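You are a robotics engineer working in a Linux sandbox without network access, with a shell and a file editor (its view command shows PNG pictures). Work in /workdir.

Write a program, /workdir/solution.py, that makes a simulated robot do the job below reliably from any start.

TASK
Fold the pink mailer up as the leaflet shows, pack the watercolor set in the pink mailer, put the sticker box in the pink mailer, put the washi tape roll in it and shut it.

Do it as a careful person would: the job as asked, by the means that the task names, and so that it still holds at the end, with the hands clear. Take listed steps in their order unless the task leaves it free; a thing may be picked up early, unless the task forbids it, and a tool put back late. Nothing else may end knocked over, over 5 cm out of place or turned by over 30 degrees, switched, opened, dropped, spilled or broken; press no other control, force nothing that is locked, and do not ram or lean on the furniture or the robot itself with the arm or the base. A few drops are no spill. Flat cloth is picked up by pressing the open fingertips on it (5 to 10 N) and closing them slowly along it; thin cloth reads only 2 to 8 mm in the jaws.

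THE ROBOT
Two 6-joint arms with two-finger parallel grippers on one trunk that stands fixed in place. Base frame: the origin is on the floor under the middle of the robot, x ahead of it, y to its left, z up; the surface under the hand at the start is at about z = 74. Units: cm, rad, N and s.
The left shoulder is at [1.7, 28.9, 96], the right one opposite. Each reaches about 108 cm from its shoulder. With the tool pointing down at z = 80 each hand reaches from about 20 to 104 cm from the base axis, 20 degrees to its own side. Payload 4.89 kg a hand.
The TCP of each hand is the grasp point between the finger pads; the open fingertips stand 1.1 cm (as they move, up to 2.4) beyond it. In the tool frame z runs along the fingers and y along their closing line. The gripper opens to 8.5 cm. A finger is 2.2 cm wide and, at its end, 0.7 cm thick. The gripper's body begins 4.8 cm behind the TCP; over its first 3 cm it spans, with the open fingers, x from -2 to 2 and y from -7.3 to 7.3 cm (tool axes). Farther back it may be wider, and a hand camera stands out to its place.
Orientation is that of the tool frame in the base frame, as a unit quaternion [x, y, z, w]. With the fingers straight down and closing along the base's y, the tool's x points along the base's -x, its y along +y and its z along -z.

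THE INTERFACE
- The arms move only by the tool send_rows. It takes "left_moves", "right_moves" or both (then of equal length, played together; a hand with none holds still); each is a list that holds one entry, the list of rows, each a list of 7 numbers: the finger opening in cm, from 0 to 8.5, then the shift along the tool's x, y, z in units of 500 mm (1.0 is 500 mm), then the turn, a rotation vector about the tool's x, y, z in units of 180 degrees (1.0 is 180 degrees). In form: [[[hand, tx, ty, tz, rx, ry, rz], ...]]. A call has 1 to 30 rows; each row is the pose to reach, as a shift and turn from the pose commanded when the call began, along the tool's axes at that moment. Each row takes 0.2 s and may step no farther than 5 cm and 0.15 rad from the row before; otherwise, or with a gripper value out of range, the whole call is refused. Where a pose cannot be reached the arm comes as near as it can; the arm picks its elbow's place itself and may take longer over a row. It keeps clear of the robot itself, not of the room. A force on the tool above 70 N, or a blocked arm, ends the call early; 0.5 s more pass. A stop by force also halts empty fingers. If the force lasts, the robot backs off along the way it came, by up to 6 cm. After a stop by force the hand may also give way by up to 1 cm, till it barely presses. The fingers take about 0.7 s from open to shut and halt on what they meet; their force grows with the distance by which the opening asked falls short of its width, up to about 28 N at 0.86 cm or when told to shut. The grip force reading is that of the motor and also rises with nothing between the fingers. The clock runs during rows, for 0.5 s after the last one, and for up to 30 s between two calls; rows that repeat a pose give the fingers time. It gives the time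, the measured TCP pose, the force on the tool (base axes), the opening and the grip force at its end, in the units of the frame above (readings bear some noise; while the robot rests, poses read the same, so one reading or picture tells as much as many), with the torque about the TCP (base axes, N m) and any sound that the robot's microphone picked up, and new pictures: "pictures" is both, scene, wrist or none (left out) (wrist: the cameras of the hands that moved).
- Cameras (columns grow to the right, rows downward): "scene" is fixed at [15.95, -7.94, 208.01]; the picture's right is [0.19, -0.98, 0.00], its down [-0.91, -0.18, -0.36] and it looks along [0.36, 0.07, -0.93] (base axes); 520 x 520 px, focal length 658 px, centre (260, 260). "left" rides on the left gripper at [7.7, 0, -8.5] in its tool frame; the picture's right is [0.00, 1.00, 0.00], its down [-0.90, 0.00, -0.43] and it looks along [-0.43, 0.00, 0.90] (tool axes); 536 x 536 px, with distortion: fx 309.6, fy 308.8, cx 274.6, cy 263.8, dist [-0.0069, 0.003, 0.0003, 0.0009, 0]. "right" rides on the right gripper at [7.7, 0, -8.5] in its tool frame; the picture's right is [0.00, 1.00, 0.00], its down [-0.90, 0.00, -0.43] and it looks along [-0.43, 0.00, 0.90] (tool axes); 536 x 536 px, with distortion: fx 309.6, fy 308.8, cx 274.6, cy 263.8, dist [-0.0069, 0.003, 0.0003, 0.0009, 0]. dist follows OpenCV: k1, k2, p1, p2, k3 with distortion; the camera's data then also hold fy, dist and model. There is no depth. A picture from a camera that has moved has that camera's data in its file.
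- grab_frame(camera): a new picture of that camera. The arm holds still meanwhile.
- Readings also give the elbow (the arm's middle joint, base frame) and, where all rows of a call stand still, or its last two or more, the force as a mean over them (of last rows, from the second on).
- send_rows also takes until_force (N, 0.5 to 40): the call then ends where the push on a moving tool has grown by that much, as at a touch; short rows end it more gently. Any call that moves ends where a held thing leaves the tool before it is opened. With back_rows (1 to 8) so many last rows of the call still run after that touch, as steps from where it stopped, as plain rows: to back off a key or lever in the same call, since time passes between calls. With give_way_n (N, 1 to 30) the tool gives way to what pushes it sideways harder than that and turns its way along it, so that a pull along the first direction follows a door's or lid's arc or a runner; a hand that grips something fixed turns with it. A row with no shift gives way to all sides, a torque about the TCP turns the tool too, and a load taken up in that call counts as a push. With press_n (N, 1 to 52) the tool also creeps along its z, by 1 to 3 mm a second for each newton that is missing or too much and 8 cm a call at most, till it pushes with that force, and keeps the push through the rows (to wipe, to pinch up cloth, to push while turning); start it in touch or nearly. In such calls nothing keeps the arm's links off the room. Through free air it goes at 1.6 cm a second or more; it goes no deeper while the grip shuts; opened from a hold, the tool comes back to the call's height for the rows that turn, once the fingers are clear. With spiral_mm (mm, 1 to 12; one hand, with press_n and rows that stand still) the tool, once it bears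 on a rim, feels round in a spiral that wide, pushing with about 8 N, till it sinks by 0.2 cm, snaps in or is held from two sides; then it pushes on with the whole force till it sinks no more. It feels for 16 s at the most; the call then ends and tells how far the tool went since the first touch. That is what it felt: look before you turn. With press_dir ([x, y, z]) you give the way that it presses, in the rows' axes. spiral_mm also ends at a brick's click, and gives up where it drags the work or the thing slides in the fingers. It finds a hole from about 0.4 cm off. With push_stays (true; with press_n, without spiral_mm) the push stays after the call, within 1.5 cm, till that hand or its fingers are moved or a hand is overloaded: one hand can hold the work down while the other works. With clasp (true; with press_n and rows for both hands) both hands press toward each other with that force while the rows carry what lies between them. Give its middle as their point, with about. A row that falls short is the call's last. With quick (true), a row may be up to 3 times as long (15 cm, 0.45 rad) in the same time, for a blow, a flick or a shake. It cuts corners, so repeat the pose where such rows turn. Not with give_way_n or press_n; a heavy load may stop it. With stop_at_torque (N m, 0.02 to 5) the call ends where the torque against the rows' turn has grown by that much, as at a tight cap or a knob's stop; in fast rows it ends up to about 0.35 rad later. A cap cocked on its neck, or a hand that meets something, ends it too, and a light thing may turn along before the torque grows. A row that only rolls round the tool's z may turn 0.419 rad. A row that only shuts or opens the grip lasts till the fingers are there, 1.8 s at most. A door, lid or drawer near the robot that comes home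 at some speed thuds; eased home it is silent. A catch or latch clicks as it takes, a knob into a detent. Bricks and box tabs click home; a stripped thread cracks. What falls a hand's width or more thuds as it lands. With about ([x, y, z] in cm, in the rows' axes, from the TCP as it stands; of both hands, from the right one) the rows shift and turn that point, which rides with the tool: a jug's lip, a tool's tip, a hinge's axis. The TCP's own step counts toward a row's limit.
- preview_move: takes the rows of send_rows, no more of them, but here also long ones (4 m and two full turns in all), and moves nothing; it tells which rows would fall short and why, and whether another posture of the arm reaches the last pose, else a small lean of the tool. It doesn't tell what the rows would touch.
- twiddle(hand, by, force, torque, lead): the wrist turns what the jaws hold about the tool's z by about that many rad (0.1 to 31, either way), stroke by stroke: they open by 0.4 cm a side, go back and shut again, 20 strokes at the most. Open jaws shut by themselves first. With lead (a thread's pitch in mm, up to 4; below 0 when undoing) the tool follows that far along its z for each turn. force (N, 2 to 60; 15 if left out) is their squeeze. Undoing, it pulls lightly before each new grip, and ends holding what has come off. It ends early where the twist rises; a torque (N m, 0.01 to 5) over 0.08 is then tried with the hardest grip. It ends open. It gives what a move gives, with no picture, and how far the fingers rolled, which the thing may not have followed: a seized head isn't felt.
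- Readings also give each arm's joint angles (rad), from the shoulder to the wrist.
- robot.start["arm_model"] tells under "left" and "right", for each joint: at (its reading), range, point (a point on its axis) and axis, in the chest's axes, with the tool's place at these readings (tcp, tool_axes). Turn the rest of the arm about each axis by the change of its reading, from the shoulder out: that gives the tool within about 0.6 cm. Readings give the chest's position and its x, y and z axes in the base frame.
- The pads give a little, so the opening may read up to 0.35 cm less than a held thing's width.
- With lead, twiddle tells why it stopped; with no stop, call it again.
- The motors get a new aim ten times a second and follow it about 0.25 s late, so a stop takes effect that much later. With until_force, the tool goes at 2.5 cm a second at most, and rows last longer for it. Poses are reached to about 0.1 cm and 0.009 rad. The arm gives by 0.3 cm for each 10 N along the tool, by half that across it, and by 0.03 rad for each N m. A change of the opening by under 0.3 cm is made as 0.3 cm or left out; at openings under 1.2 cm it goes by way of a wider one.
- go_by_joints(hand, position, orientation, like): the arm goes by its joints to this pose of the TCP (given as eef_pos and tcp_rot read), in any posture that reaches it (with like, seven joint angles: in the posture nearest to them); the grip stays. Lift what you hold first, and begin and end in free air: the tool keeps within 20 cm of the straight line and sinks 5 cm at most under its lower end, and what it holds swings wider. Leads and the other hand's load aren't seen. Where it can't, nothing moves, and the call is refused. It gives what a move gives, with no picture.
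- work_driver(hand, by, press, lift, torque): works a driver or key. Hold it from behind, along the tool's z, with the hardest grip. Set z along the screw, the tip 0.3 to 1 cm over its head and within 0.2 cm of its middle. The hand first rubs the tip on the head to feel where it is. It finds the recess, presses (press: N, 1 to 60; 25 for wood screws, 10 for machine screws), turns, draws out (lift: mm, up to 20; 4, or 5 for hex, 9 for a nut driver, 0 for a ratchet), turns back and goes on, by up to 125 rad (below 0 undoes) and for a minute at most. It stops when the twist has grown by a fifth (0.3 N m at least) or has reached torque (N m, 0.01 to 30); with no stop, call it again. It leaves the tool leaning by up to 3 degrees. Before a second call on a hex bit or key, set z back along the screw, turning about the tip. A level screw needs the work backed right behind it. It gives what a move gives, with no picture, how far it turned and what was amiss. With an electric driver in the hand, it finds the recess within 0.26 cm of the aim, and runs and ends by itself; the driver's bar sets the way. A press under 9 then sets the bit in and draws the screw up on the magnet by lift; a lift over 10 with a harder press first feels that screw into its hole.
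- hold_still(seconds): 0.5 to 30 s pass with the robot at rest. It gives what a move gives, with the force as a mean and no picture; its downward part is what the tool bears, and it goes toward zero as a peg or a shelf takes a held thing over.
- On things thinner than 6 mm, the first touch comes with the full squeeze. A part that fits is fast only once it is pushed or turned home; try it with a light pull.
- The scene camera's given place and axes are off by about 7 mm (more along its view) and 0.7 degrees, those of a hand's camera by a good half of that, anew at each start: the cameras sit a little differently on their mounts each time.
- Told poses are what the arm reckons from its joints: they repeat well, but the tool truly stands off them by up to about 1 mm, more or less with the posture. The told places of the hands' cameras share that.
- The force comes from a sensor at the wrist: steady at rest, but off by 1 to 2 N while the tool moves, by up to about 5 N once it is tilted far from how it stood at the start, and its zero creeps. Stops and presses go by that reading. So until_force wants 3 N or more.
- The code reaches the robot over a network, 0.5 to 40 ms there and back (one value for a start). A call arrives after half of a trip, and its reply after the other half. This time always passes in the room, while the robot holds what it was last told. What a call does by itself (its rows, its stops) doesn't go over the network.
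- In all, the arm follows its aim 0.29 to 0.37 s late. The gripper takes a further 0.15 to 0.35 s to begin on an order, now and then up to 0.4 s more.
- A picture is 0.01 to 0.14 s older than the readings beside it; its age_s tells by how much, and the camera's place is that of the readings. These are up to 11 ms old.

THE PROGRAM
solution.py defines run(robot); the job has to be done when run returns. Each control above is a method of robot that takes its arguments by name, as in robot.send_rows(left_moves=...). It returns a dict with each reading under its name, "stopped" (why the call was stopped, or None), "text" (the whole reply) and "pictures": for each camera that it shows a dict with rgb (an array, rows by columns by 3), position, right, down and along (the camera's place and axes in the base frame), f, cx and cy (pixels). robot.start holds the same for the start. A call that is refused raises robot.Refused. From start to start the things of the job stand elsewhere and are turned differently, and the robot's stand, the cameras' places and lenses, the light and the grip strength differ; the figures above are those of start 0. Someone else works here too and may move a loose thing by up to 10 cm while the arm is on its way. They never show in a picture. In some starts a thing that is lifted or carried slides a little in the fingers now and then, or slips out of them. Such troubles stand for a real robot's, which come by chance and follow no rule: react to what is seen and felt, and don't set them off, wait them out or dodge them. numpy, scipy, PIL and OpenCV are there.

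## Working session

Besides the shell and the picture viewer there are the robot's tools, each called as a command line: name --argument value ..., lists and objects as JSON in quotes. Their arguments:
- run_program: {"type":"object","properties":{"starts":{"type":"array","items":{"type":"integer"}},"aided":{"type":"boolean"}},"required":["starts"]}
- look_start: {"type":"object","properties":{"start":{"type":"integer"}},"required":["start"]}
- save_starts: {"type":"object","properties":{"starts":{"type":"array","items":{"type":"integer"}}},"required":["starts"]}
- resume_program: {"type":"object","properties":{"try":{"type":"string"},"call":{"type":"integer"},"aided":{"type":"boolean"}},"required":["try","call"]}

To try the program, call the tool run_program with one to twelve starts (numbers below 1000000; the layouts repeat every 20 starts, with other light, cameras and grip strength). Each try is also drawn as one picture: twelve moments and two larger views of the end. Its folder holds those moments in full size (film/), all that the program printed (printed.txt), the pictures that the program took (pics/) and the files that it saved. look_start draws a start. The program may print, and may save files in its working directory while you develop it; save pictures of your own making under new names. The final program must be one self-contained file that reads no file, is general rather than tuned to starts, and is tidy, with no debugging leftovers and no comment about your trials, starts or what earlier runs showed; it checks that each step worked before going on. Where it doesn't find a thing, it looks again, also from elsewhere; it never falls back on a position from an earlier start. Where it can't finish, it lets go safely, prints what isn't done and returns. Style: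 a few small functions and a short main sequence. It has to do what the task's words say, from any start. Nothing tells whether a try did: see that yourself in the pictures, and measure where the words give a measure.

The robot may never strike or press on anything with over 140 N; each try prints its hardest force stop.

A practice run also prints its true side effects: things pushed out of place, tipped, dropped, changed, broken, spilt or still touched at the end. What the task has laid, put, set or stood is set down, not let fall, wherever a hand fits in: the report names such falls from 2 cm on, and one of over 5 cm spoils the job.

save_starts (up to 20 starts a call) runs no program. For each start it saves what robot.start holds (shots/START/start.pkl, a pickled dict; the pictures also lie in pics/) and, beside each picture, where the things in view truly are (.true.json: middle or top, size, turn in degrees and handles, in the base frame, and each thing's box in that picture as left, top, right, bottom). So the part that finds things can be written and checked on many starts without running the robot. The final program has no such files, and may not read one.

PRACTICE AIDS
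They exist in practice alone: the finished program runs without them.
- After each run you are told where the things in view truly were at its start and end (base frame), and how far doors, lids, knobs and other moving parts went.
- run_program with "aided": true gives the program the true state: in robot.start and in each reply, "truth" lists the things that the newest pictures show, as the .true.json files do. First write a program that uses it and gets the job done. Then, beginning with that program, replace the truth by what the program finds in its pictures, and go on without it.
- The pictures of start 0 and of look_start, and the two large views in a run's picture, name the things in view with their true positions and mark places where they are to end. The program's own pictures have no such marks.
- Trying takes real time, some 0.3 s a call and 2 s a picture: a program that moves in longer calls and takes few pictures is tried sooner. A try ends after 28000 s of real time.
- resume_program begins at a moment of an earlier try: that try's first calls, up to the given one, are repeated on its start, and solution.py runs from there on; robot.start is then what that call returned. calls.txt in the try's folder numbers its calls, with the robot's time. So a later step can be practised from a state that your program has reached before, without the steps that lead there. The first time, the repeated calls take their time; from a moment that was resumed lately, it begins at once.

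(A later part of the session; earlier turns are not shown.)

View /workdir/v/m.png

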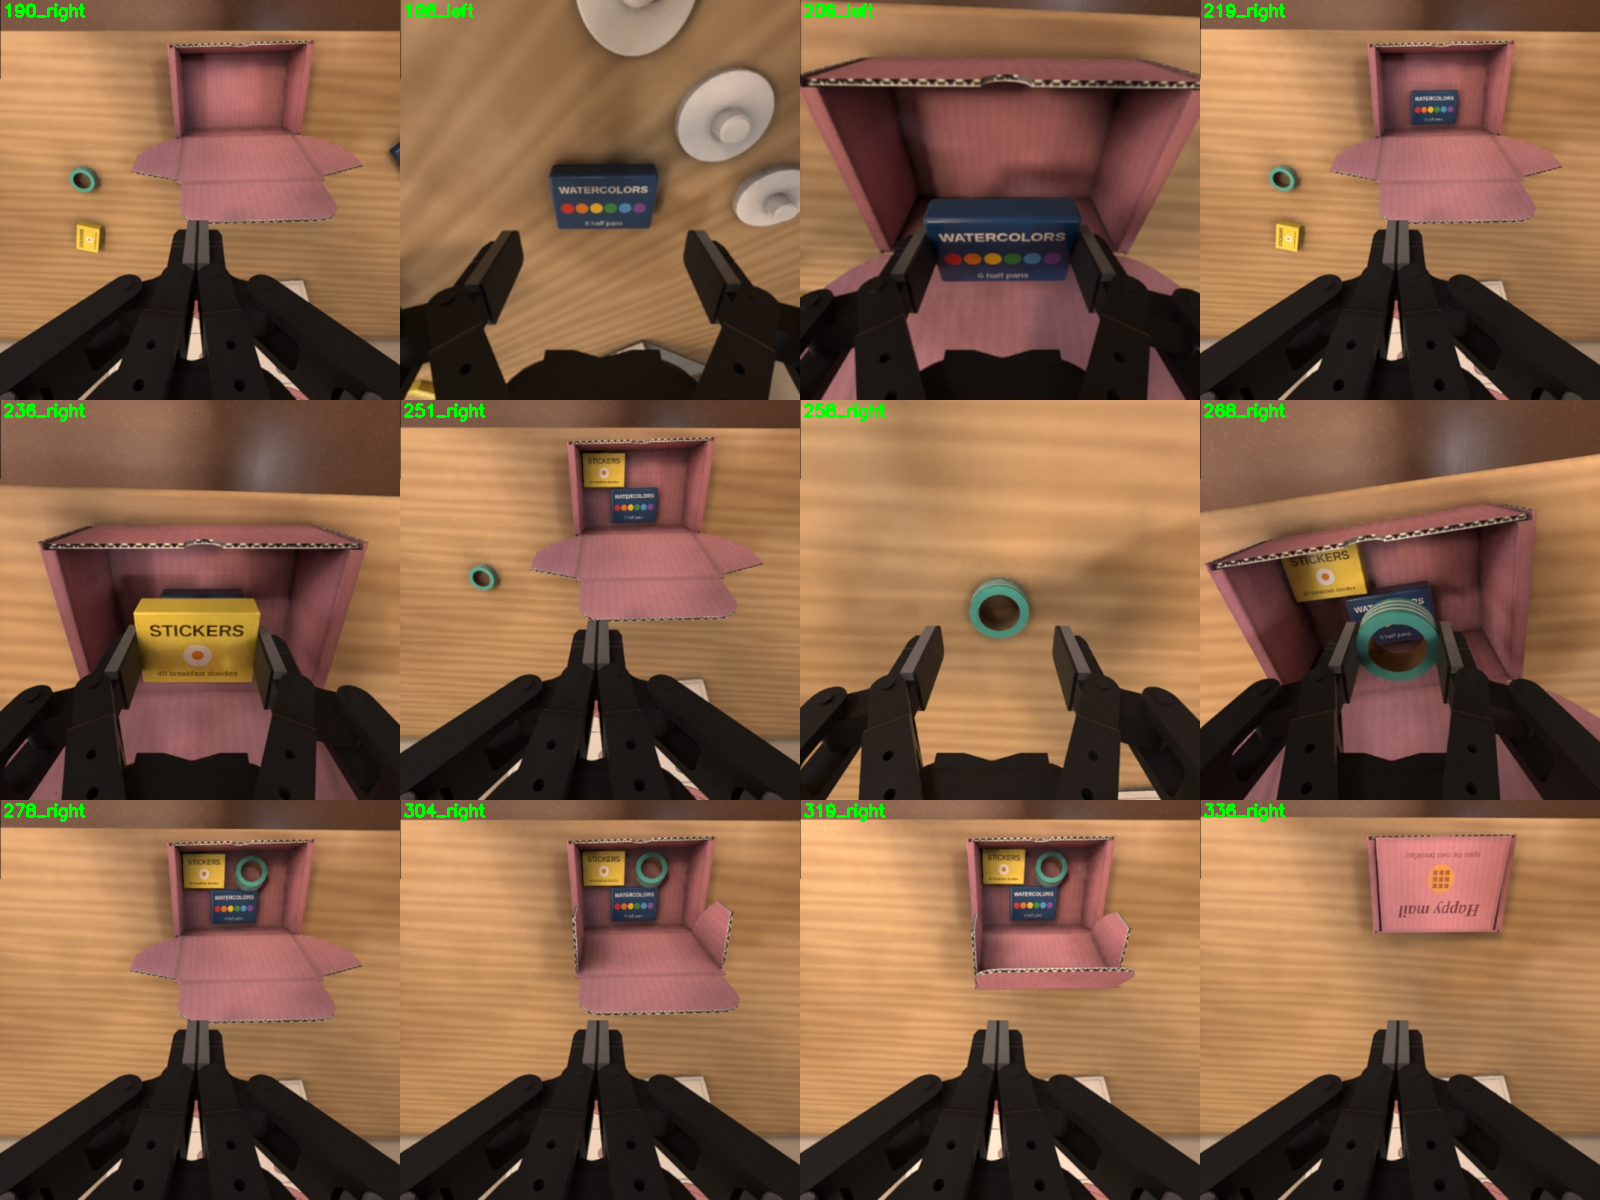

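```bash
cd /workdir; wc -l src/*; cat src/a_head.py src/b_see.py
```

```text
  156 src/a_head.py
  235 src/b_see.py
  131 src/c_hands.py
  134 src/d_job.py
  136 src/e_goods.py
   82 src/f_place.py
  190 src/g_fold.py
  102 src/h_shut.py
 1166 total
"""Fold the pink mailer, pack it and shut it.

The flat blank is first slid to the table's front edge, where a finger gets under its panels.
Card springs back, so every crease is bent well past its final angle. The hand cameras are
calibrated on the blank's outline and then find the mailer and the goods anew at every step.

Lengths are in cm, angles in degrees. Moves are written in the frame of the thing worked on:
X to its right, Y to its back, Z up from the table. Side -1 is the left, +1 the right.
"""
import re

import cv2
import numpy as np
from scipy.optimize import least_squares
from scipy.spatial.transform import Rotation

TABLE = 74.0                      # height of the table top
FACING = -90.0                    # yaw of a thing whose back points away from the robot
LEFT, RIGHT = -1, 1
HAND = {LEFT: "left", RIGHT: "right"}
TRIES = 3
X, Y, Z = np.eye(3)


class Trouble(Exception):
    """A move or a look did not go as planned."""


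# ---------------------------------------------------------------- geometry

def vec(*parts):
    return np.array(parts, float)


def unit(v):
    return v / np.linalg.norm(v, axis=-1, keepdims=True)


def sin(angle):
    return np.sin(np.radians(angle))


def cos(angle):
    return np.cos(np.radians(angle))


def wrap(angle, period=360):
    return (angle + period / 2) % period - period / 2


def heading(angle):
    return vec(cos(angle), sin(angle), 0)


def turn(axis, angle):
    return Rotation.from_rotvec(unit(axis) * np.radians(angle)).as_matrix()


def placed(points, pose):
    """Points of a thing's own frame in the base frame."""
    origin = vec(pose["x"], pose["y"], TABLE + pose.get("z", 0))
    return points @ turn(Z, pose["yaw"]).T + origin


def pointing(along, camera):
    """Tool axes with the fingers along one direction and the camera toward another."""
    z = unit(along)
    x = unit(camera - z * (camera @ z))
    return np.c_[x, np.cross(z, x), z]


def leaning(toward, angle, camera):
    """Tool axes with the fingers down and the wrist leant over by an angle."""
    return pointing(-cos(angle) * Z - sin(angle) * toward, camera)


def standoff(axes, normal):
    """Where the middle of the shut fingertips is when their corner touches a face."""
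    return normal * (1.1 * abs(axes[:, 0] @ normal) + 0.7 * abs(axes[:, 1] @ normal))


DOWN = pointing(-Z, -Y)


# ---------------------------------------------------------------- shapes

def mirrored(half):
    return half + [(-x, y) for x, y in reversed(half)]


def cut_pattern():
    """The blank's panels: name -> (parent, way it lies from its crease, crease, outline)."""
    panels = {
        "base": (None, Y, 0, mirrored([(8.83, -5.65), (8.83, 5.65)])),
        "front": ("base", -Y, 5.65, mirrored([(8.5, -5.65), (8.5, -12.1), (1.1, -12.1), (0.6, -11.2)])),
        "back": ("base", Y, 5.65, mirrored([(8.5, 5.65), (8.5, 12.15)])),
        "lid": ("back", Y, 12.15, mirrored([(7.69, 12.15), (7.69, 23.13)])),
        "flap": ("lid", Y, 23.13, mirrored([(7.2, 23.13), (7.2, 26.65), (6.9, 27.8), (6.05, 28.65),
                                           (4.9, 28.95)])),
    }
    ear = [(8.5, 5.9), (13.1, 5.9), (13.5, 6.3), (13.5, 10.4), (11.1, 11.75), (8.5, 11.85)]
    sides = {
        "back ear": ("back", 8.5, ear),
        "front ear": ("front", 8.5, [(x, -y) for x, y in ear]),
        "outer": ("base", 8.83, [(8.83, -5.72), (15.33, -5.72), (15.33, 5.72), (8.83, 5.72)]),
        "top": ("outer", 15.33, [(15.33, -5.35), (16.0, -5.35), (16.0, 5.35), (15.33, 5.35)]),
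        "inner": ("top", 16.0, [(16.0, -5.35), (22.3, -5.0), (22.3, 5.0), (16.0, 5.35)]),
        "wing": ("lid", 7.69, [(7.69, 12.35), (9, 12.6), (10, 13.2), (11, 14.1), (12, 15.3), (13.1, 17),
                               (13.1, 20.3), (7.69, 22.4)]),
    }
    for side in HAND:
        for name, (parent, crease, outline) in sides.items():
            parent = (parent, side) if parent in sides else parent
            panels[name, side] = (parent, side * X, crease, [(side * x, y) for x, y in outline])
    return panels


PANELS = cut_pattern()


def mailer_faces(pose):
    """The mailer's panels in the base frame; the pose holds its place and its creases' angles."""
    frames, faces = {None: (np.eye(3), 0.15 * Z)}, []
    for name, (parent, way, crease, outline) in PANELS.items():
        axes, origin = frames[parent]
        bend = turn(np.cross(way, Z), pose.get(name, 0))
        axes, origin = frames[name] = axes @ bend, origin + axes @ (way - bend @ way) * crease
        faces.append(placed(np.pad(outline, ((0, 0), (0, 1))) @ axes.T + origin, pose))
    return faces


class Good:
    """A thing to pack: its colour and size, its place in the mailer and the hand's lean there."""

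    def __init__(self, name, colour, size, place, lean=0):
        self.name, self.colour, self.size = name, colour, vec(*size)
        self.place, self.lean = vec(*place), lean
        self.round = size[0] == size[1]
        corners = [heading(a) for a in range(0, 360, 20)] if self.round else \
            [vec(1, 1, 0), vec(-1, 1, 0), vec(-1, -1, 0), vec(1, -1, 0)]
        self.foot = np.array(corners) * self.size / 2
        self.radius = np.linalg.norm(self.foot[0])
        self.girth = np.linalg.norm(self.foot - np.roll(self.foot, 1, 0), axis=1).sum()

    def faces(self, pose):
        low = placed(self.foot, pose)
        high = low + self.size[2] * Z
        return [high] + [np.array([low[i - 1], low[i], high[i], high[i - 1]]) for i in range(len(low))]


WATERCOLOR = Good("watercolor set", "blue", (7.2, 5.0, 1.7), (0, 2.8), lean=12)
STICKERS = Good("sticker box", "yellow", (6.0, 4.4, 1.6), (0.7, -2.5))
WASHI = Good("washi tape roll", "teal", (4.2, 4.2, 1.6), (-2.15, -2.4))
GOODS = (WATERCOLOR, STICKERS, WASHI)


# ---------------------------------------------------------------- pictures

def chroma(picture):
    """Log red/green, log blue/green and log green of every pixel."""
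    logs = np.log(cv2.GaussianBlur(np.asarray(picture["rgb"], np.float32), (0, 0), 0.8) + 8)
    return np.dstack([logs[..., 0] - logs[..., 1], logs[..., 2] - logs[..., 1], logs[..., 1]])


def wood_colour(picture):
    """The table's chroma as this camera shows it; all colours are judged against it."""
    pixels = chroma(picture).reshape(-1, 3)
    pixels = pixels[(pixels[:, 0] > 0) & (abs(pixels[:, 1] + 0.4) < 0.2) & (pixels[:, 2] > 4.6)]
    for spread in (0.1, 0.06):
        pixels = pixels[np.linalg.norm((pixels - np.median(pixels, axis=0))[:, :2], axis=1) < spread]
    return np.median(pixels, axis=0)


def sample(image, spots):
    """An image's values at pixel positions; zero outside it."""
    col, row = np.moveaxis(np.round(np.clip(spots, -1, len(image))).astype(int) + 1, -1, 0)
    return np.pad(image, 1)[row, col]


def grown(mask, radius):
    size = 2 * int(round(radius)) + 1
    return cv2.dilate(mask.astype(np.uint8), cv2.getStructuringElement(cv2.MORPH_ELLIPSE, (size, size))) > 0


class Camera:
    """What is learnt about one camera: its colour cast and how it sits off its told place."""

    def __init__(self, picture):
        self.wood = wood_colour(picture)
        self.error = np.zeros(6)              # shift in cm and turn in degrees, in its own axes


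class View:
    """One picture, sorted into colours, with its geometry."""

    def __init__(self, camera, picture, fingers=()):
        self.camera, self.picture, self.fingers = camera, picture, fingers
        red, blue, self.light = np.moveaxis(chroma(picture) - camera.wood, -1, 0)
        rgb = np.asarray(picture["rgb"])
        glare = rgb[..., 0] > 245
        yellow = (blue + 0.7 * red < -0.24) & (red > -0.33)
        wood = ((abs(red + blue) < 0.1) | glare) & (abs(blue) < 0.15) & (self.light > -0.9) & ~yellow
        dull = (abs(red + blue - 0.07) < 0.2) & (red > -0.1) & (abs(blue) < 0.22) & (self.light > -1.25)
        pink = (red + blue > 0.3) & (red > 0) & (abs(blue - 0.42) < 0.24) & (self.light > -1.7)
        pink |= glare & (rgb[..., 1] < 240) & (blue > 0.25) & (red + blue > 0.2)
        self.masks = {
            "pink": pink, "yellow": yellow, "wood": wood, "ground": wood | dull, "known": wood | dull | pink,
            "blue": (blue - red > 0.8) & (blue > 0.38) & (self.light < -0.25),
            "teal": (red < -0.33) & (blue > -0.05) & (blue < 0.05 - 0.5 * red),
        }

    def frame(self):
        axes = np.array([self.picture[key] for key in ("right", "down", "along")]).T
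        shift, twist = self.camera.error[:3], np.radians(self.camera.error[3:])
        return axes @ Rotation.from_rotvec(twist).as_matrix(), self.picture["position"] + axes @ shift

    def project(self, points):
        axes, origin = self.frame()
        x, y, z = np.moveaxis((points - origin) @ axes, -1, 0)
        x, y = np.clip([x, y] / np.maximum(z, 1), -2, 2)
        pic, r = self.picture, x * x + y * y
        k1, k2, p1, p2, k3 = pic.get("dist", np.zeros(5))
        k = 1 + k1 * r + k2 * r ** 2 + k3 * r ** 3
        x, y = x * k + 2 * p1 * x * y + p2 * (r + 2 * x * x), y * k + 2 * p2 * x * y + p1 * (r + 2 * y * y)
        return np.stack([pic["cx"] + pic["f"] * x, pic["cy"] + pic.get("fy", pic["f"]) * y], -1)

    def scale(self, points):
        """Pixels per cm at these points."""
        axes, origin = self.frame()
        return self.picture["f"] / np.maximum((points - origin) @ axes[:, 2], 1)

    def draw(self, faces):
        drawn = np.zeros(self.light.shape, np.uint8)
        for face in faces:
            cv2.fillPoly(drawn, [np.round(self.project(face) * 16).astype(np.int32)], 1, shift=4)
        return drawn > 0

    def map(self, mask, height=0.0):
        """A mask of this view laid on the table's map."""
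        return sample(mask, self.project(MAP + height * Z))


CELL = 0.5                        # the table's map: base-frame points, rows along x
MAP = np.stack(np.meshgrid(np.arange(10, 115, CELL), np.arange(-70, 70, CELL), TABLE, indexing="ij"), -1)[:, :, 0]


def mapped(faces):
    """The map cells under some faces."""
    drawn = np.zeros(MAP.shape[:2], np.uint8)
    for face in faces:
        cv2.fillPoly(drawn, [np.round((face - MAP[0, 0])[:, 1::-1] / CELL).astype(np.int32)], 1)
    return drawn > 0


def edge_weights(faces):
    """Matrices that make points all along the faces' edges, and the edges' directions, of the corners."""
    corners = np.eye(sum(map(len, faces)))
    points, directions, first = [], [], 0
    for face in faces:
        for i in range(len(face)):
            a, b = corners[first + i], corners[first + (i + 1) % len(face)]
            length = np.linalg.norm(face[i] - face[(i + 1) % len(face)])
            count = int(length / 0.4) + 1
            points += [a + (b - a) * (k + 0.5) / count for k in range(count)]
            directions += [(b - a) / length] * count
        first += len(face)
    return np.array(points), np.array(directions)


def match_outline(view, colour, faces, points, directions, reach):
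    """Pair the points on the faces' outline with the nearest border of a colour, across the outline."""
    spots = view.project(points)
    normals = unit(view.project(points + 0.1 * directions) - spots + 1e-9)[:, ::-1] * (1, -1)
    drawn = view.draw(faces)
    ahead, behind = sample(drawn, spots + 2 * normals), sample(drawn, spots - 2 * normals)
    normals[ahead] *= -1
    scale = view.scale(points)
    steps = np.arange(-60, 61)
    line = spots[:, None] + steps[:, None] * normals[:, None]
    inside, known = sample(view.masks[colour], line), sample(view.masks["known"], line)
    border = inside & np.roll(inside, 2, 1) & ~np.roll(inside, -1, 1) & np.roll(known & ~inside, -6, 1)
    distance = np.where(border, abs(steps + 0.5), np.inf)
    found = np.flatnonzero((ahead != behind) & (distance.min(1) < np.minimum(reach * scale, 50)))
    return found, line[found, distance[found].argmin(1)] + normals[found] / 2, normals[found], scale[found]


def fit(views, colour, shape, pose, free=(), calibrate=False):
    """Fit a shape's outline to a colour; gives the pose and the length of outline that agrees."""
    pose, keys = dict(pose), ["x", "y", "yaw", *free]
    cameras = list({view.camera: None for view in views}) if calibrate else []
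    on_edges, along_edges = edge_weights(shape(pose))
    guess = np.r_[[pose.get(key, 0) for key in keys], 0]
    doubt = np.r_[5, 5, [20] * (len(keys) - 2), 0.7, [0.5] * 6 * len(cameras)]
    values = np.concatenate([guess] + [camera.error for camera in cameras])
    guess = np.r_[guess, np.zeros(6 * len(cameras))]

    def gaps(values):
        pose.update(zip(keys, values))
        for camera, error in zip(cameras, values[len(keys) + 1:].reshape(-1, 6)):
            camera.error = error
        points, bleed = on_edges @ np.vstack(shape(pose)), values[len(keys)]
        return np.concatenate([(np.sum((view.project(points[found]) - spots) * normals, 1) + bleed) / scale
                               for view, (found, spots, normals, scale) in zip(views, matches)])

    for reach in (3.0, 2.0, 1.0, 0.6, 0.4):
        faces = shape(pose)
        corners = np.vstack(faces)
        matches = [match_outline(view, colour, faces, on_edges @ corners, along_edges @ corners, reach)
                   for view in views]
        values = least_squares(lambda v: np.r_[gaps(v), 0.15 * (v - guess) / doubt], values,
                               loss="soft_l1", f_scale=reach / 6, x_scale=doubt, max_nfev=8).x
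        agreeing = 0.4 * np.sum(abs(gaps(values)) < 0.2)
    return pose, agreeing


def mismatch(view, pose):
    """The area in which the mailer shows where its model does not, or the ground where it does."""
    drawn = view.draw(mailer_faces(pose))
    scale = view.scale(placed(np.zeros(3), pose))
    labels = cv2.connectedComponents(view.masks["pink"].astype(np.uint8))[1]
    joined = np.isin(labels, labels[drawn & view.masks["pink"]])
    wrong = (joined & ~grown(drawn, 0.3 * scale)) | (view.masks["ground"] & ~grown(~drawn, 0.3 * scale))
    return np.sum(grown(~grown(~wrong | view.draw(view.fingers), 1), 1)) / scale ** 2


def fit_mailer(view, pose, creases):
    """Fit the mailer's place and some creases' angles, which may be far from those expected."""
    pose = fit([view], "pink", mailer_faces, pose)[0]
    for crease in creases:
        angles = pose[crease] % 10 + np.arange(-30, 111, 10)
        costs = [mismatch(view, pose | {crease: angle}) + abs(angle - pose[crease]) / 20 for angle in angles]
        pose[crease] = angles[np.argmin(costs)]
    return fit([view], "pink", mailer_faces, pose, creases)


def search_mailer(views, pose, yaws):
    """The mailer's rough place anywhere on the table, given how it is folded."""
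    votes = sum(view.map(view.masks["pink"]) * 1.0 - view.map(view.masks["ground"]) for view in views)
    votes = np.pad(np.clip(votes, -1, 1).astype(np.float32), 64)
    middle = MAP[64, 64]
    best, found = -np.inf, None
    for yaw in yaws:
        faces = mailer_faces(pose | dict(x=middle[0], y=middle[1], yaw=yaw))
        shadows = [middle + (face - middle) * 40 / (40 + TABLE - face[:, 2:]) for face in faces]
        body = mapped(shadows)[:129, :129]
        pattern = (1.5 * body - 0.5 * grown(body, 5)).astype(np.float32)
        scores = cv2.matchTemplate(votes, pattern, cv2.TM_CCORR)
        if scores.max() > best:
            x, y, _ = MAP[np.unravel_index(scores.argmax(), scores.shape)]
            best, found = scores.max(), pose | dict(x=x, y=y, yaw=yaw)
    return found


def patches(view, good, height):
    """Rough poses of the patches that have about a good's colour and size."""
    mask = grown(view.map(view.masks[good.colour], height + good.size[2]), 1)
    for outline in cv2.findContours(mask.astype(np.uint8), cv2.RETR_EXTERNAL, cv2.CHAIN_APPROX_NONE)[0]:
        (col, row), sides, angle = cv2.minAreaRect(outline)
        x, y = MAP[0, 0, :2] + CELL * vec(row, col)
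        if np.abs(np.log(CELL * (np.sort(sides)[::-1] + 0.1) / good.size[:2])).max() < 0.45:
            yaw = FACING if good.round else 90 * (sides[0] > sides[1]) - angle
            yield dict(x=x, y=y, z=height, yaw=yaw)


def find_good(views, good, height=0):
    """A good's pose from the view that shows its outline best, or None."""
    best, found = 0.7 * good.girth, None
    for view in views:
        for guess in patches(view, good, height):
            pose, agreeing = fit([view], good.colour, good.faces, guess)
            if agreeing > best:
                best, found = agreeing, pose | dict(yaw=FACING + wrap(pose["yaw"] - FACING, 180) * (not good.round))
    return found


def table_edge(views, middle):
    """The x of the table's front edge: the sharpest step from dark floor to light wood."""
    xs = np.arange(25, 70, 0.05)
    strip = np.stack(np.meshgrid(xs, middle + np.arange(-30, 30, 0.5), TABLE), -1)[:, :, 0]
    rise = np.zeros(len(xs))
    for view in views:
        spots = view.project(strip)
        light, ground = sample(view.light, spots), sample(view.masks["ground"], spots)
        step = (np.roll(light, -4, 1) - np.roll(light, 4, 1)) * np.roll(ground, -8, 1) * np.roll(ground, 8, 1)
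        rise += step.sum(0) * (xs < view.frame()[1][0])
    if rise.max() < 10:
        raise Trouble("the table's edge is not in view")
    peak = (abs(xs - xs[rise.argmax()]) < 0.5) & (rise > rise.max() / 2)
    return np.average(xs[peak], weights=rise[peak])
```

```bash
cd /workdir; cat src/c_hands.py src/d_job.py src/e_goods.py
```

```text
# ---------------------------------------------------------------- hands

def overhang(opening):
    """How far the fingertips stand beyond the TCP."""
    return np.interp(opening, [0, 2, 4, 6, 7.5, 8.5], [2.4, 2.35, 2.2, 1.85, 1.45, 1.1])


class Hand:
    """One gripper, led by its fingertips in a thing's frame, with X toward the hand's own side.

    A waypoint is any of a frame (a pose), a place, tool axes and an opening, alone or in a
    tuple; what it leaves out stays. A new frame alone thus carries the hand along with it.
    """

    def __init__(self, robot, side):
        self.robot, self.side, self.name = robot, side, HAND[side]
        self.shoulder = vec(*robot.start["arm_model"][self.name]["point"][0])
        self.reply, self.frame = robot.start, dict(x=0, y=0, yaw=FACING)
        self.opening, self.load, self.clicks = 8.5, None, 0
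        self.feel()

    def feel(self):
        """Take the measured pose as the commanded one."""
        self.tcp = vec(*self.reply[self.name + "_eef_pos"])
        self.axes = Rotation.from_quat(self.reply[self.name + "_tcp_rot"]).as_matrix()

    def basis(self, frame):
        return turn(Z, frame["yaw"]) * (self.side, 1, 1), placed(np.zeros(3), frame)

    def pose(self):
        """The fingertips' place and the tool's axes in the present frame."""
        basis, origin = self.basis(self.frame)
        tip = self.tcp + self.axes[:, 2] * overhang(self.opening)
        return (tip - origin) @ basis, basis.T @ self.axes * (1, self.side, 1)

    def by(self, shift):
        return self.pose()[0] + shift

    def fingers(self):
        """The face that the fingers turn to the hand's camera."""
        half, end = self.opening / 2 + 1.4, overhang(self.opening) + 0.3
        return self.tcp + vec([1.1, -half, -4], [1.1, -half, end], [1.1, half, end], [1.1, half, -4]) @ self.axes.T

    def excess(self, frame, place):
        """The level way from a place back toward the shoulder, and how far it is beyond easy reach."""
        basis, origin = self.basis(frame)
        back = ((self.shoulder - origin) @ basis - place) * (1, 1, 0)
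        return unit(back), max(np.linalg.norm(back) - np.interp(place[2], [8, 30], [88, 82]), 0)

    def targets(self, waypoints):
        """Waypoints as fingertips, tool axes and opening in the base frame, each with its frame."""
        parts = {"frame": self.frame, 0: self.opening, 1: self.pose()[0], 2: self.pose()[1]}
        for waypoint in waypoints:
            for part in waypoint if isinstance(waypoint, tuple) else [waypoint]:
                parts["frame" if isinstance(part, dict) else np.ndim(part)] = part
            basis, origin = self.basis(parts["frame"])
            yield origin + basis @ parts[1], basis @ parts[2] * (1, self.side, 1), parts[0], parts["frame"]

    def row(self, tcp, axes, opening):
        twist = Rotation.from_matrix(self.axes.T @ axes).as_rotvec() / np.pi
        return np.r_[opening, (tcp - self.tcp) @ self.axes / 50, twist].tolist()

    def go(self, *waypoints, **options):
        return move({self: waypoints}, **options)

    def grip(self, opening):
        """Move the fingers alone."""
        self.go((self.by(self.pose()[1][:, 2] * (overhang(opening) - overhang(self.opening))), opening))

    def press(self, force, opening=None):
        """Press down, and keep pressing until the next move."""
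        still = [() if opening is None else opening] * 6
        self.go(*still, press_n=force, press_dir=(-self.axes[2]).tolist(), push_stays=True)


def plan_rows(hands, targets, step):
    """Even rows through the targets, as (number of the target, one TCP pose for each hand)."""
    starts = [(hand.tcp + hand.axes[:, 2] * overhang(hand.opening), hand.axes, hand.opening) for hand in hands]
    for number, ends in enumerate(targets):
        legs = [(a, b, Rotation.from_matrix(a[1].T @ b[1]).as_rotvec()) for a, b in zip(starts, ends)]
        count = max(max(np.linalg.norm(b[0] - a[0]) / step, np.linalg.norm(twist) / 0.14) for a, b, twist in legs)
        for share in np.linspace(0, 1, int(count) + 2)[1:]:
            poses = []
            for a, b, twist in legs:
                axes = a[1] @ Rotation.from_rotvec(share * twist).as_matrix()
                beyond = overhang(a[2]) + share * (overhang(b[2]) - overhang(a[2]))
                poses.append((a[0] + share * (b[0] - a[0]) - beyond * axes[:, 2], axes, b[2]))
            yield number, poses
        starts = ends


def send(hands, rows, options):
    """Send one call's rows; gives the reason for a stop, if any, and how many rows were done."""
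    moves = {hand.name + "_moves": [[hand.row(*poses[i]) for poses in rows]] for i, hand in enumerate(hands)}
    reply = hands[0].robot.send_rows(**moves, **options)
    stop, short = reply["stopped"] or "", "out of reach" in reply["text"]
    last = re.search(r"row (\d+)", stop)
    last = min(int(last[1]), len(rows)) if last else len(rows)
    hands[0].clicks += str(reply.get("heard")).count("click")
    for hand, pose in zip(hands, rows[last - 1]):
        hand.reply, (hand.tcp, hand.axes, hand.opening) = reply, pose
        if stop or short or "press_n" in options:
            hand.feel()
        if short and np.linalg.norm(hand.tcp - pose[0]) > 1.5:
            stop = f"a pose is out of the {hand.name} hand's reach"
    return stop, last - bool(stop)


def move(plans, step=3.6, settle=False, **options):
    """Lead hands through their waypoints together; gives whether a guarded move met something."""
    hands = list(plans)
    count = max(map(len, plans.values())) + 2 * settle
    targets = list(zip(*[hand.targets([*plans[hand], *[()] * count][:count]) for hand in hands]))
    for hand, target in zip(hands, targets[-1]):
        hand.frame = target[3]
    while targets:
        rows = list(plan_rows(hands, targets, step))
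        stop, done = send(hands, [poses for _, poses in rows[:30]], options)
        if "as much as was asked" in stop:
            return True
        if "held thing" in stop and hands[0].load:
            good, hands[0].load = hands[0].load, None
            raise Trouble(f"the {good.name} slipped from the fingers")
        if stop and "held thing" not in stop:
            raise Trouble(stop)
        targets = targets[rows[done][0]:] if done < len(rows) else []
    if settle:
        for hand in hands:
            hand.feel()
    return False

# ---------------------------------------------------------------- looking

REST = vec(25, 0, 24)             # beside the mailer and above all else
LOOKOUT = vec(5, 7, 29)           # puts the hand's camera over the mailer's base
MIDDLE = vec(0, 6, 0)             # of the flat blank


def squared(pose):
    """A frame at a pose's place, with its back pointing away from the robot."""
    return dict(x=pose["x"], y=pose["y"], yaw=FACING)


def shifted(pose, x, y, z=0):
    """A frame at a place given in a pose's own frame."""
    spot = placed(vec(x, y, 0), pose)
    return dict(x=spot[0], y=spot[1], z=z, yaw=pose["yaw"])


def offset(pose, frame):
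    """A pose's place in another frame."""
    return (placed(np.zeros(3), pose) - placed(np.zeros(3), frame)) @ turn(Z, frame["yaw"])


class Job:
    """The hands, the cameras, and what they have told about the table and the things on it."""

    def __init__(self, robot):
        self.robot = robot
        self.hands = {side: Hand(robot, side) for side in HAND}
        self.cameras = {name: Camera(picture) for name, picture in robot.start["pictures"].items()}
        self.mailer = None                    # its place and its creases' angles
        self.goods = {}                       # good -> pose
        self.edge = None                      # x of the table's front edge
        self.bare = np.zeros(MAP.shape[:2], bool)

    def view(self, hand=None):
        """A new picture from a hand's camera, or from the one over the scene."""
        name = hand.name if hand else "scene"
        picture = self.robot.grab_frame(camera=name)["pictures"][name]
        return View(self.cameras[name], picture, [hand.fingers()] if hand else [])

    def look(self, hand, frame, place, axes=DOWN, opening=0):
        """A picture from a hand's camera, taken as near to a place as the hand gets."""
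        back, excess = hand.excess(frame, place)
        hand.go((frame, place + excess * back, axes, opening), settle=True)
        return self.view(hand)

    def rest(self, *hands):
        """Bring hands to their places beside the mailer, and let them work in its frame from there."""
        frame, plans = squared(self.mailer), {}
        for hand in hands or self.hands.values():
            back, excess = hand.excess(frame, REST)
            plans[hand] = [(frame, REST + excess * back, DOWN, 0)]
        move(plans, settle=True)
        for hand in self.hands.values():
            hand.frame = self.mailer


def survey(job):
    """Look over the table from several sides; this also calibrates the cameras on the blank."""
    views = [View(job.cameras[name], picture) for name, picture in job.robot.start["pictures"].items()]
    job.mailer = job.mailer or search_mailer(views, {}, range(-180, 180, 5))
    frame, views = squared(shifted(job.mailer, *MIDDLE)), []
    job.rest()
    for hand in job.hands.values():
        views.append(job.look(hand, frame, vec(28, -2, 30)))
        views.append(job.look(hand, frame, vec(8, -6, 22), pointing(-Z, heading(-10))))
        views.append(job.look(hand, frame, vec(0, -6, 24), pointing(-Z, heading(190))))
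        job.rest(hand)
    views.append(job.view())
    job.mailer = search_mailer(views, {}, range(-180, 180, 5))
    job.mailer, agreeing = fit(views, "pink", mailer_faces, job.mailer, calibrate=True)
    if agreeing < 300 or max(mismatch(view, job.mailer) for view in views) > 25:
        job.mailer = search_mailer(views[-2:], {}, range(-180, 180, 5))
        raise Trouble("the flat mailer is not clearly seen")
    job.edge = table_edge(views, frame["y"])
    for view in views:
        job.bare |= view.map(view.masks["wood"] | view.masks["pink"])
    for good in GOODS:
        job.goods[good] = find_good(views, good) or search_table(job, good)
        job.bare |= grown(mapped(good.faces(job.goods[good])), 2 / CELL)


def search_table(job, good):
    """Look all over the table for a good."""
    job.rest()
    pose = find_good([job.view()], good)
    for place in (vec(28, 8, 30), LOOKOUT, vec(45, 8, 30), vec(28, 25, 30)):
        for hand in job.hands.values():
            if not pose:
                pose = find_good([job.look(hand, squared(job.mailer), place)], good)
                job.rest(hand)
    if not pose:
        raise Trouble(f"the {good.name} is not to be found")
    return pose


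def see_mailer(job, *creases):
    """Find the mailer anew from above, with the angles of some of its creases; gives the view."""
    for side in (RIGHT, LEFT, RIGHT):
        view = job.look(job.hands[side], squared(job.mailer), LOOKOUT)
        pose, agreeing = fit_mailer(view, job.mailer, creases)
        seen = agreeing > 30 and mismatch(view, pose) < 15
        job.mailer = pose if seen else search_mailer([view], job.mailer, pose["yaw"] + np.arange(-60, 61, 5))
        job.rest(job.hands[side])
        if seen:
            return view
    raise Trouble("the mailer is not clearly seen")


def back_off(job):
    """Set down what is held, let go of the mailer and draw the hands back."""
    for hand in job.hands.values():
        if hand.load:
            set_down(hand, hand.tcp[2] - TABLE - 2)
        hand.feel()
        hand.grip(max(hand.opening, 3) if hand.opening else 0)
        hand.go(hand.by(-6 * hand.pose()[1][:, 2]), settle=True)
        hand.go(hand.by(max(REST[2] - hand.pose()[0][2], 0) * Z))
    job.rest()


def persist(job, step, *details):
    """Do a step; after trouble, back off and do it again."""
    for _ in range(TRIES):
        try:
            return step(job, *details)
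        except Trouble as trouble:
            print("trouble:", trouble)
            back_off(job)
            if job.goods:
                see_mailer(job)
    raise Trouble("a step kept failing")

# ---------------------------------------------------------------- handling the goods

FLOOR = 0.25                      # height of the mailer's floor
OVER_GOODS, OVER_RIM = 2.3, 8.0   # heights at which a good is carried


def hand_for(job, good):
    return job.hands[LEFT if job.goods[good]["y"] > job.mailer["y"] else RIGHT]


def pick(job, hand, good):
    """Close in on a good, looking again on the way, and lift it by its ends."""
    axes, width = leaning(-Y, good.lean, -Y), good.size[0]
    opening = min(width + 2, 8.5)
    hand.go((squared(job.goods[good]), vec(0, 0, REST[2]), DOWN, opening))
    for height in (16, 6, 6, 6):
        aim = job.goods[good]
        pose = find_good([job.look(hand, aim, vec(0, -1, height), axes, opening)], good)
        if not pose:
            hand.go(hand.by((REST[2] - height) * Z))
            job.goods[good] = search_table(job, good)
            raise Trouble(f"the {good.name} was not where it had been")
        job.goods[good] = pose | dict(yaw=aim["yaw"] + wrap(pose["yaw"] - aim["yaw"], 180))
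        if height < 10 and np.linalg.norm(offset(pose, aim)) < 1:
            break
    depth = 0.35 + standoff(axes, Z)[2] + overhang(width) - overhang(opening)
    hand.go((job.goods[good], vec(0, 0, 3)))
    if hand.go(vec(0, 0, depth), step=0.5, until_force=5):
        raise Trouble(f"the fingers met something beside the {good.name}")
    hand.grip(width - 0.35)
    hand.load = good
    hand.go(hand.frame | dict(z=OVER_GOODS), step=1.5)
    check_load(job, hand)


def check_load(job, hand):
    """See how the good sits in the fingers, and lead it by that from now on; gives the view."""
    hand.go((), settle=True)
    view, good = job.view(hand), hand.load
    pose, agreeing = fit([view], good.colour, good.faces, hand.frame, ["z"])
    if agreeing < 0.3 * good.girth or np.linalg.norm(offset(pose, hand.frame)) > 1.8:
        hand.load = None
        raise Trouble(f"the {good.name} is not in the hand")
    hand.frame = pose
    return view


def set_down(hand, height):
    """Lower the held good by about a height, until it stands, and let go."""
    if not hand.go(hand.by((0.6 - height) * Z), step=0.5, until_force=4):
        hand.go(hand.by(-1.2 * Z), step=0.15, until_force=3)
    good, hand.load = hand.load, None
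    hand.grip(good.size[0] + 0.45)
    hand.go(hand.by(-9 * hand.pose()[1][:, 2]), settle=True)


def cruising_height(job, good, start, end):
    """Low over bare table, higher where something else may be in the way."""
    lane = mapped([placed(np.zeros(3), start) + np.outer([0, 1], offset(end, start | dict(yaw=0)))])
    blocked = grown(lane, good.radius / CELL) & ~job.bare & (MAP[..., 0] > job.edge + 1)
    return OVER_RIM if blocked.sum() * CELL ** 2 > 2 else OVER_GOODS


def carry(job, hand, end):
    """Take the held good across the table to above a place."""
    height = cruising_height(job, hand.load, hand.frame, end)
    hand.go(hand.frame | dict(z=height), end | dict(z=height), step=2.5)


def park(job, good, area):
    """Move a good to the nearest bare spot outside an area."""
    others = [face for other in GOODS if other is not good for face in other.faces(job.goods[other])]
    taken = grown(area, good.radius / CELL) | \
        grown(~job.bare | mapped(others) | (MAP[..., 0] < job.edge), (good.radius + 4) / CELL)
    hand = hand_for(job, good)
    own_side = hand.side * (job.mailer["y"] - MAP[..., 1]) > 10
    spots = MAP[~taken & own_side & (np.linalg.norm((MAP - hand.shoulder)[..., :2], axis=-1) < 82)]
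    if not len(spots):
        raise Trouble(f"there is no room for the {good.name}")
    x, y, _ = spots[np.linalg.norm(spots - placed(np.zeros(3), job.goods[good]), axis=1).argmin()]
    pick(job, hand, good)
    carry(job, hand, dict(x=x, y=y, yaw=FACING))
    job.goods[good] = dict(x=x, y=y, z=0, yaw=FACING)
    set_down(hand, hand.frame["z"])
    hand.go(hand.by(14 * Z))
    job.rest(hand)


def is_packed(job, good):
    x, y, _ = offset(job.goods[good], job.mailer)
    return abs(x) < 7 and abs(y) < 4.5


def put_in(job, hand, good):
    """Bring a good over the side wall and set it on the mailer's floor."""
    pick(job, hand, good)
    x, y, _ = offset(hand.frame, job.mailer)
    if abs(x) < 22:
        carry(job, hand, shifted(job.mailer, 22 * hand.side, y) | dict(yaw=hand.frame["yaw"]))
    carry(job, hand, shifted(job.mailer, 22 * hand.side, -1))
    beside = shifted(job.mailer, (10.5 + good.radius) * hand.side, -1, OVER_GOODS)
    hand.go(beside, beside | dict(z=OVER_RIM), shifted(job.mailer, *good.place / 2, OVER_RIM), step=2.5)
    view = check_load(job, hand)
    job.mailer = fit([view], "pink", mailer_faces, job.mailer)[0]
    way_in = [shifted(job.mailer, *good.place / 2, z) for z in (OVER_RIM, OVER_GOODS)]
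    if mismatch(view, job.mailer) > 15 or hand.go(*way_in, step=0.5, until_force=5):
        hand.go(hand.frame | dict(z=OVER_RIM), shifted(job.mailer, 24 * hand.side, -1, OVER_RIM))
        raise Trouble("the way into the mailer is not as it was seen")
    job.goods[good] = shifted(job.mailer, *good.place, FLOOR)
    hand.go(job.goods[good] | dict(z=OVER_GOODS), step=1)
    set_down(hand, OVER_GOODS - FLOOR)


def push_aside(job, hand, good):
    """Push the good just packed to the right, to make room for the next."""
    behind = good.place[0] - good.size[0] / 2 - 1.3
    hand.grip(0)
    hand.go((shifted(job.mailer, behind, good.place[1]), vec(0, 0, 9), DOWN))
    hand.go(vec(0, 0, FLOOR + 0.4), step=1.5)
    hand.go(shifted(job.mailer, 0.3, good.place[1]), step=0.6)
    hand.go(shifted(job.mailer, -0.2, good.place[1]), vec(0, 0, 9))


def pack(job, good):
    """Put a good into the mailer and see that it lies there."""
    hand = hand_for(job, good)
    put_in(job, hand, good)
    if good is STICKERS:
        push_aside(job, hand, good)
    hand.go((job.mailer, vec(18, -3, 20), DOWN))
    job.rest(hand)
    view = see_mailer(job, "lid")
    job.goods[good] = find_good([view], good, FLOOR) or search_table(job, good)
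    if not is_packed(job, good):
        raise Trouble(f"the {good.name} is not in the mailer")
```

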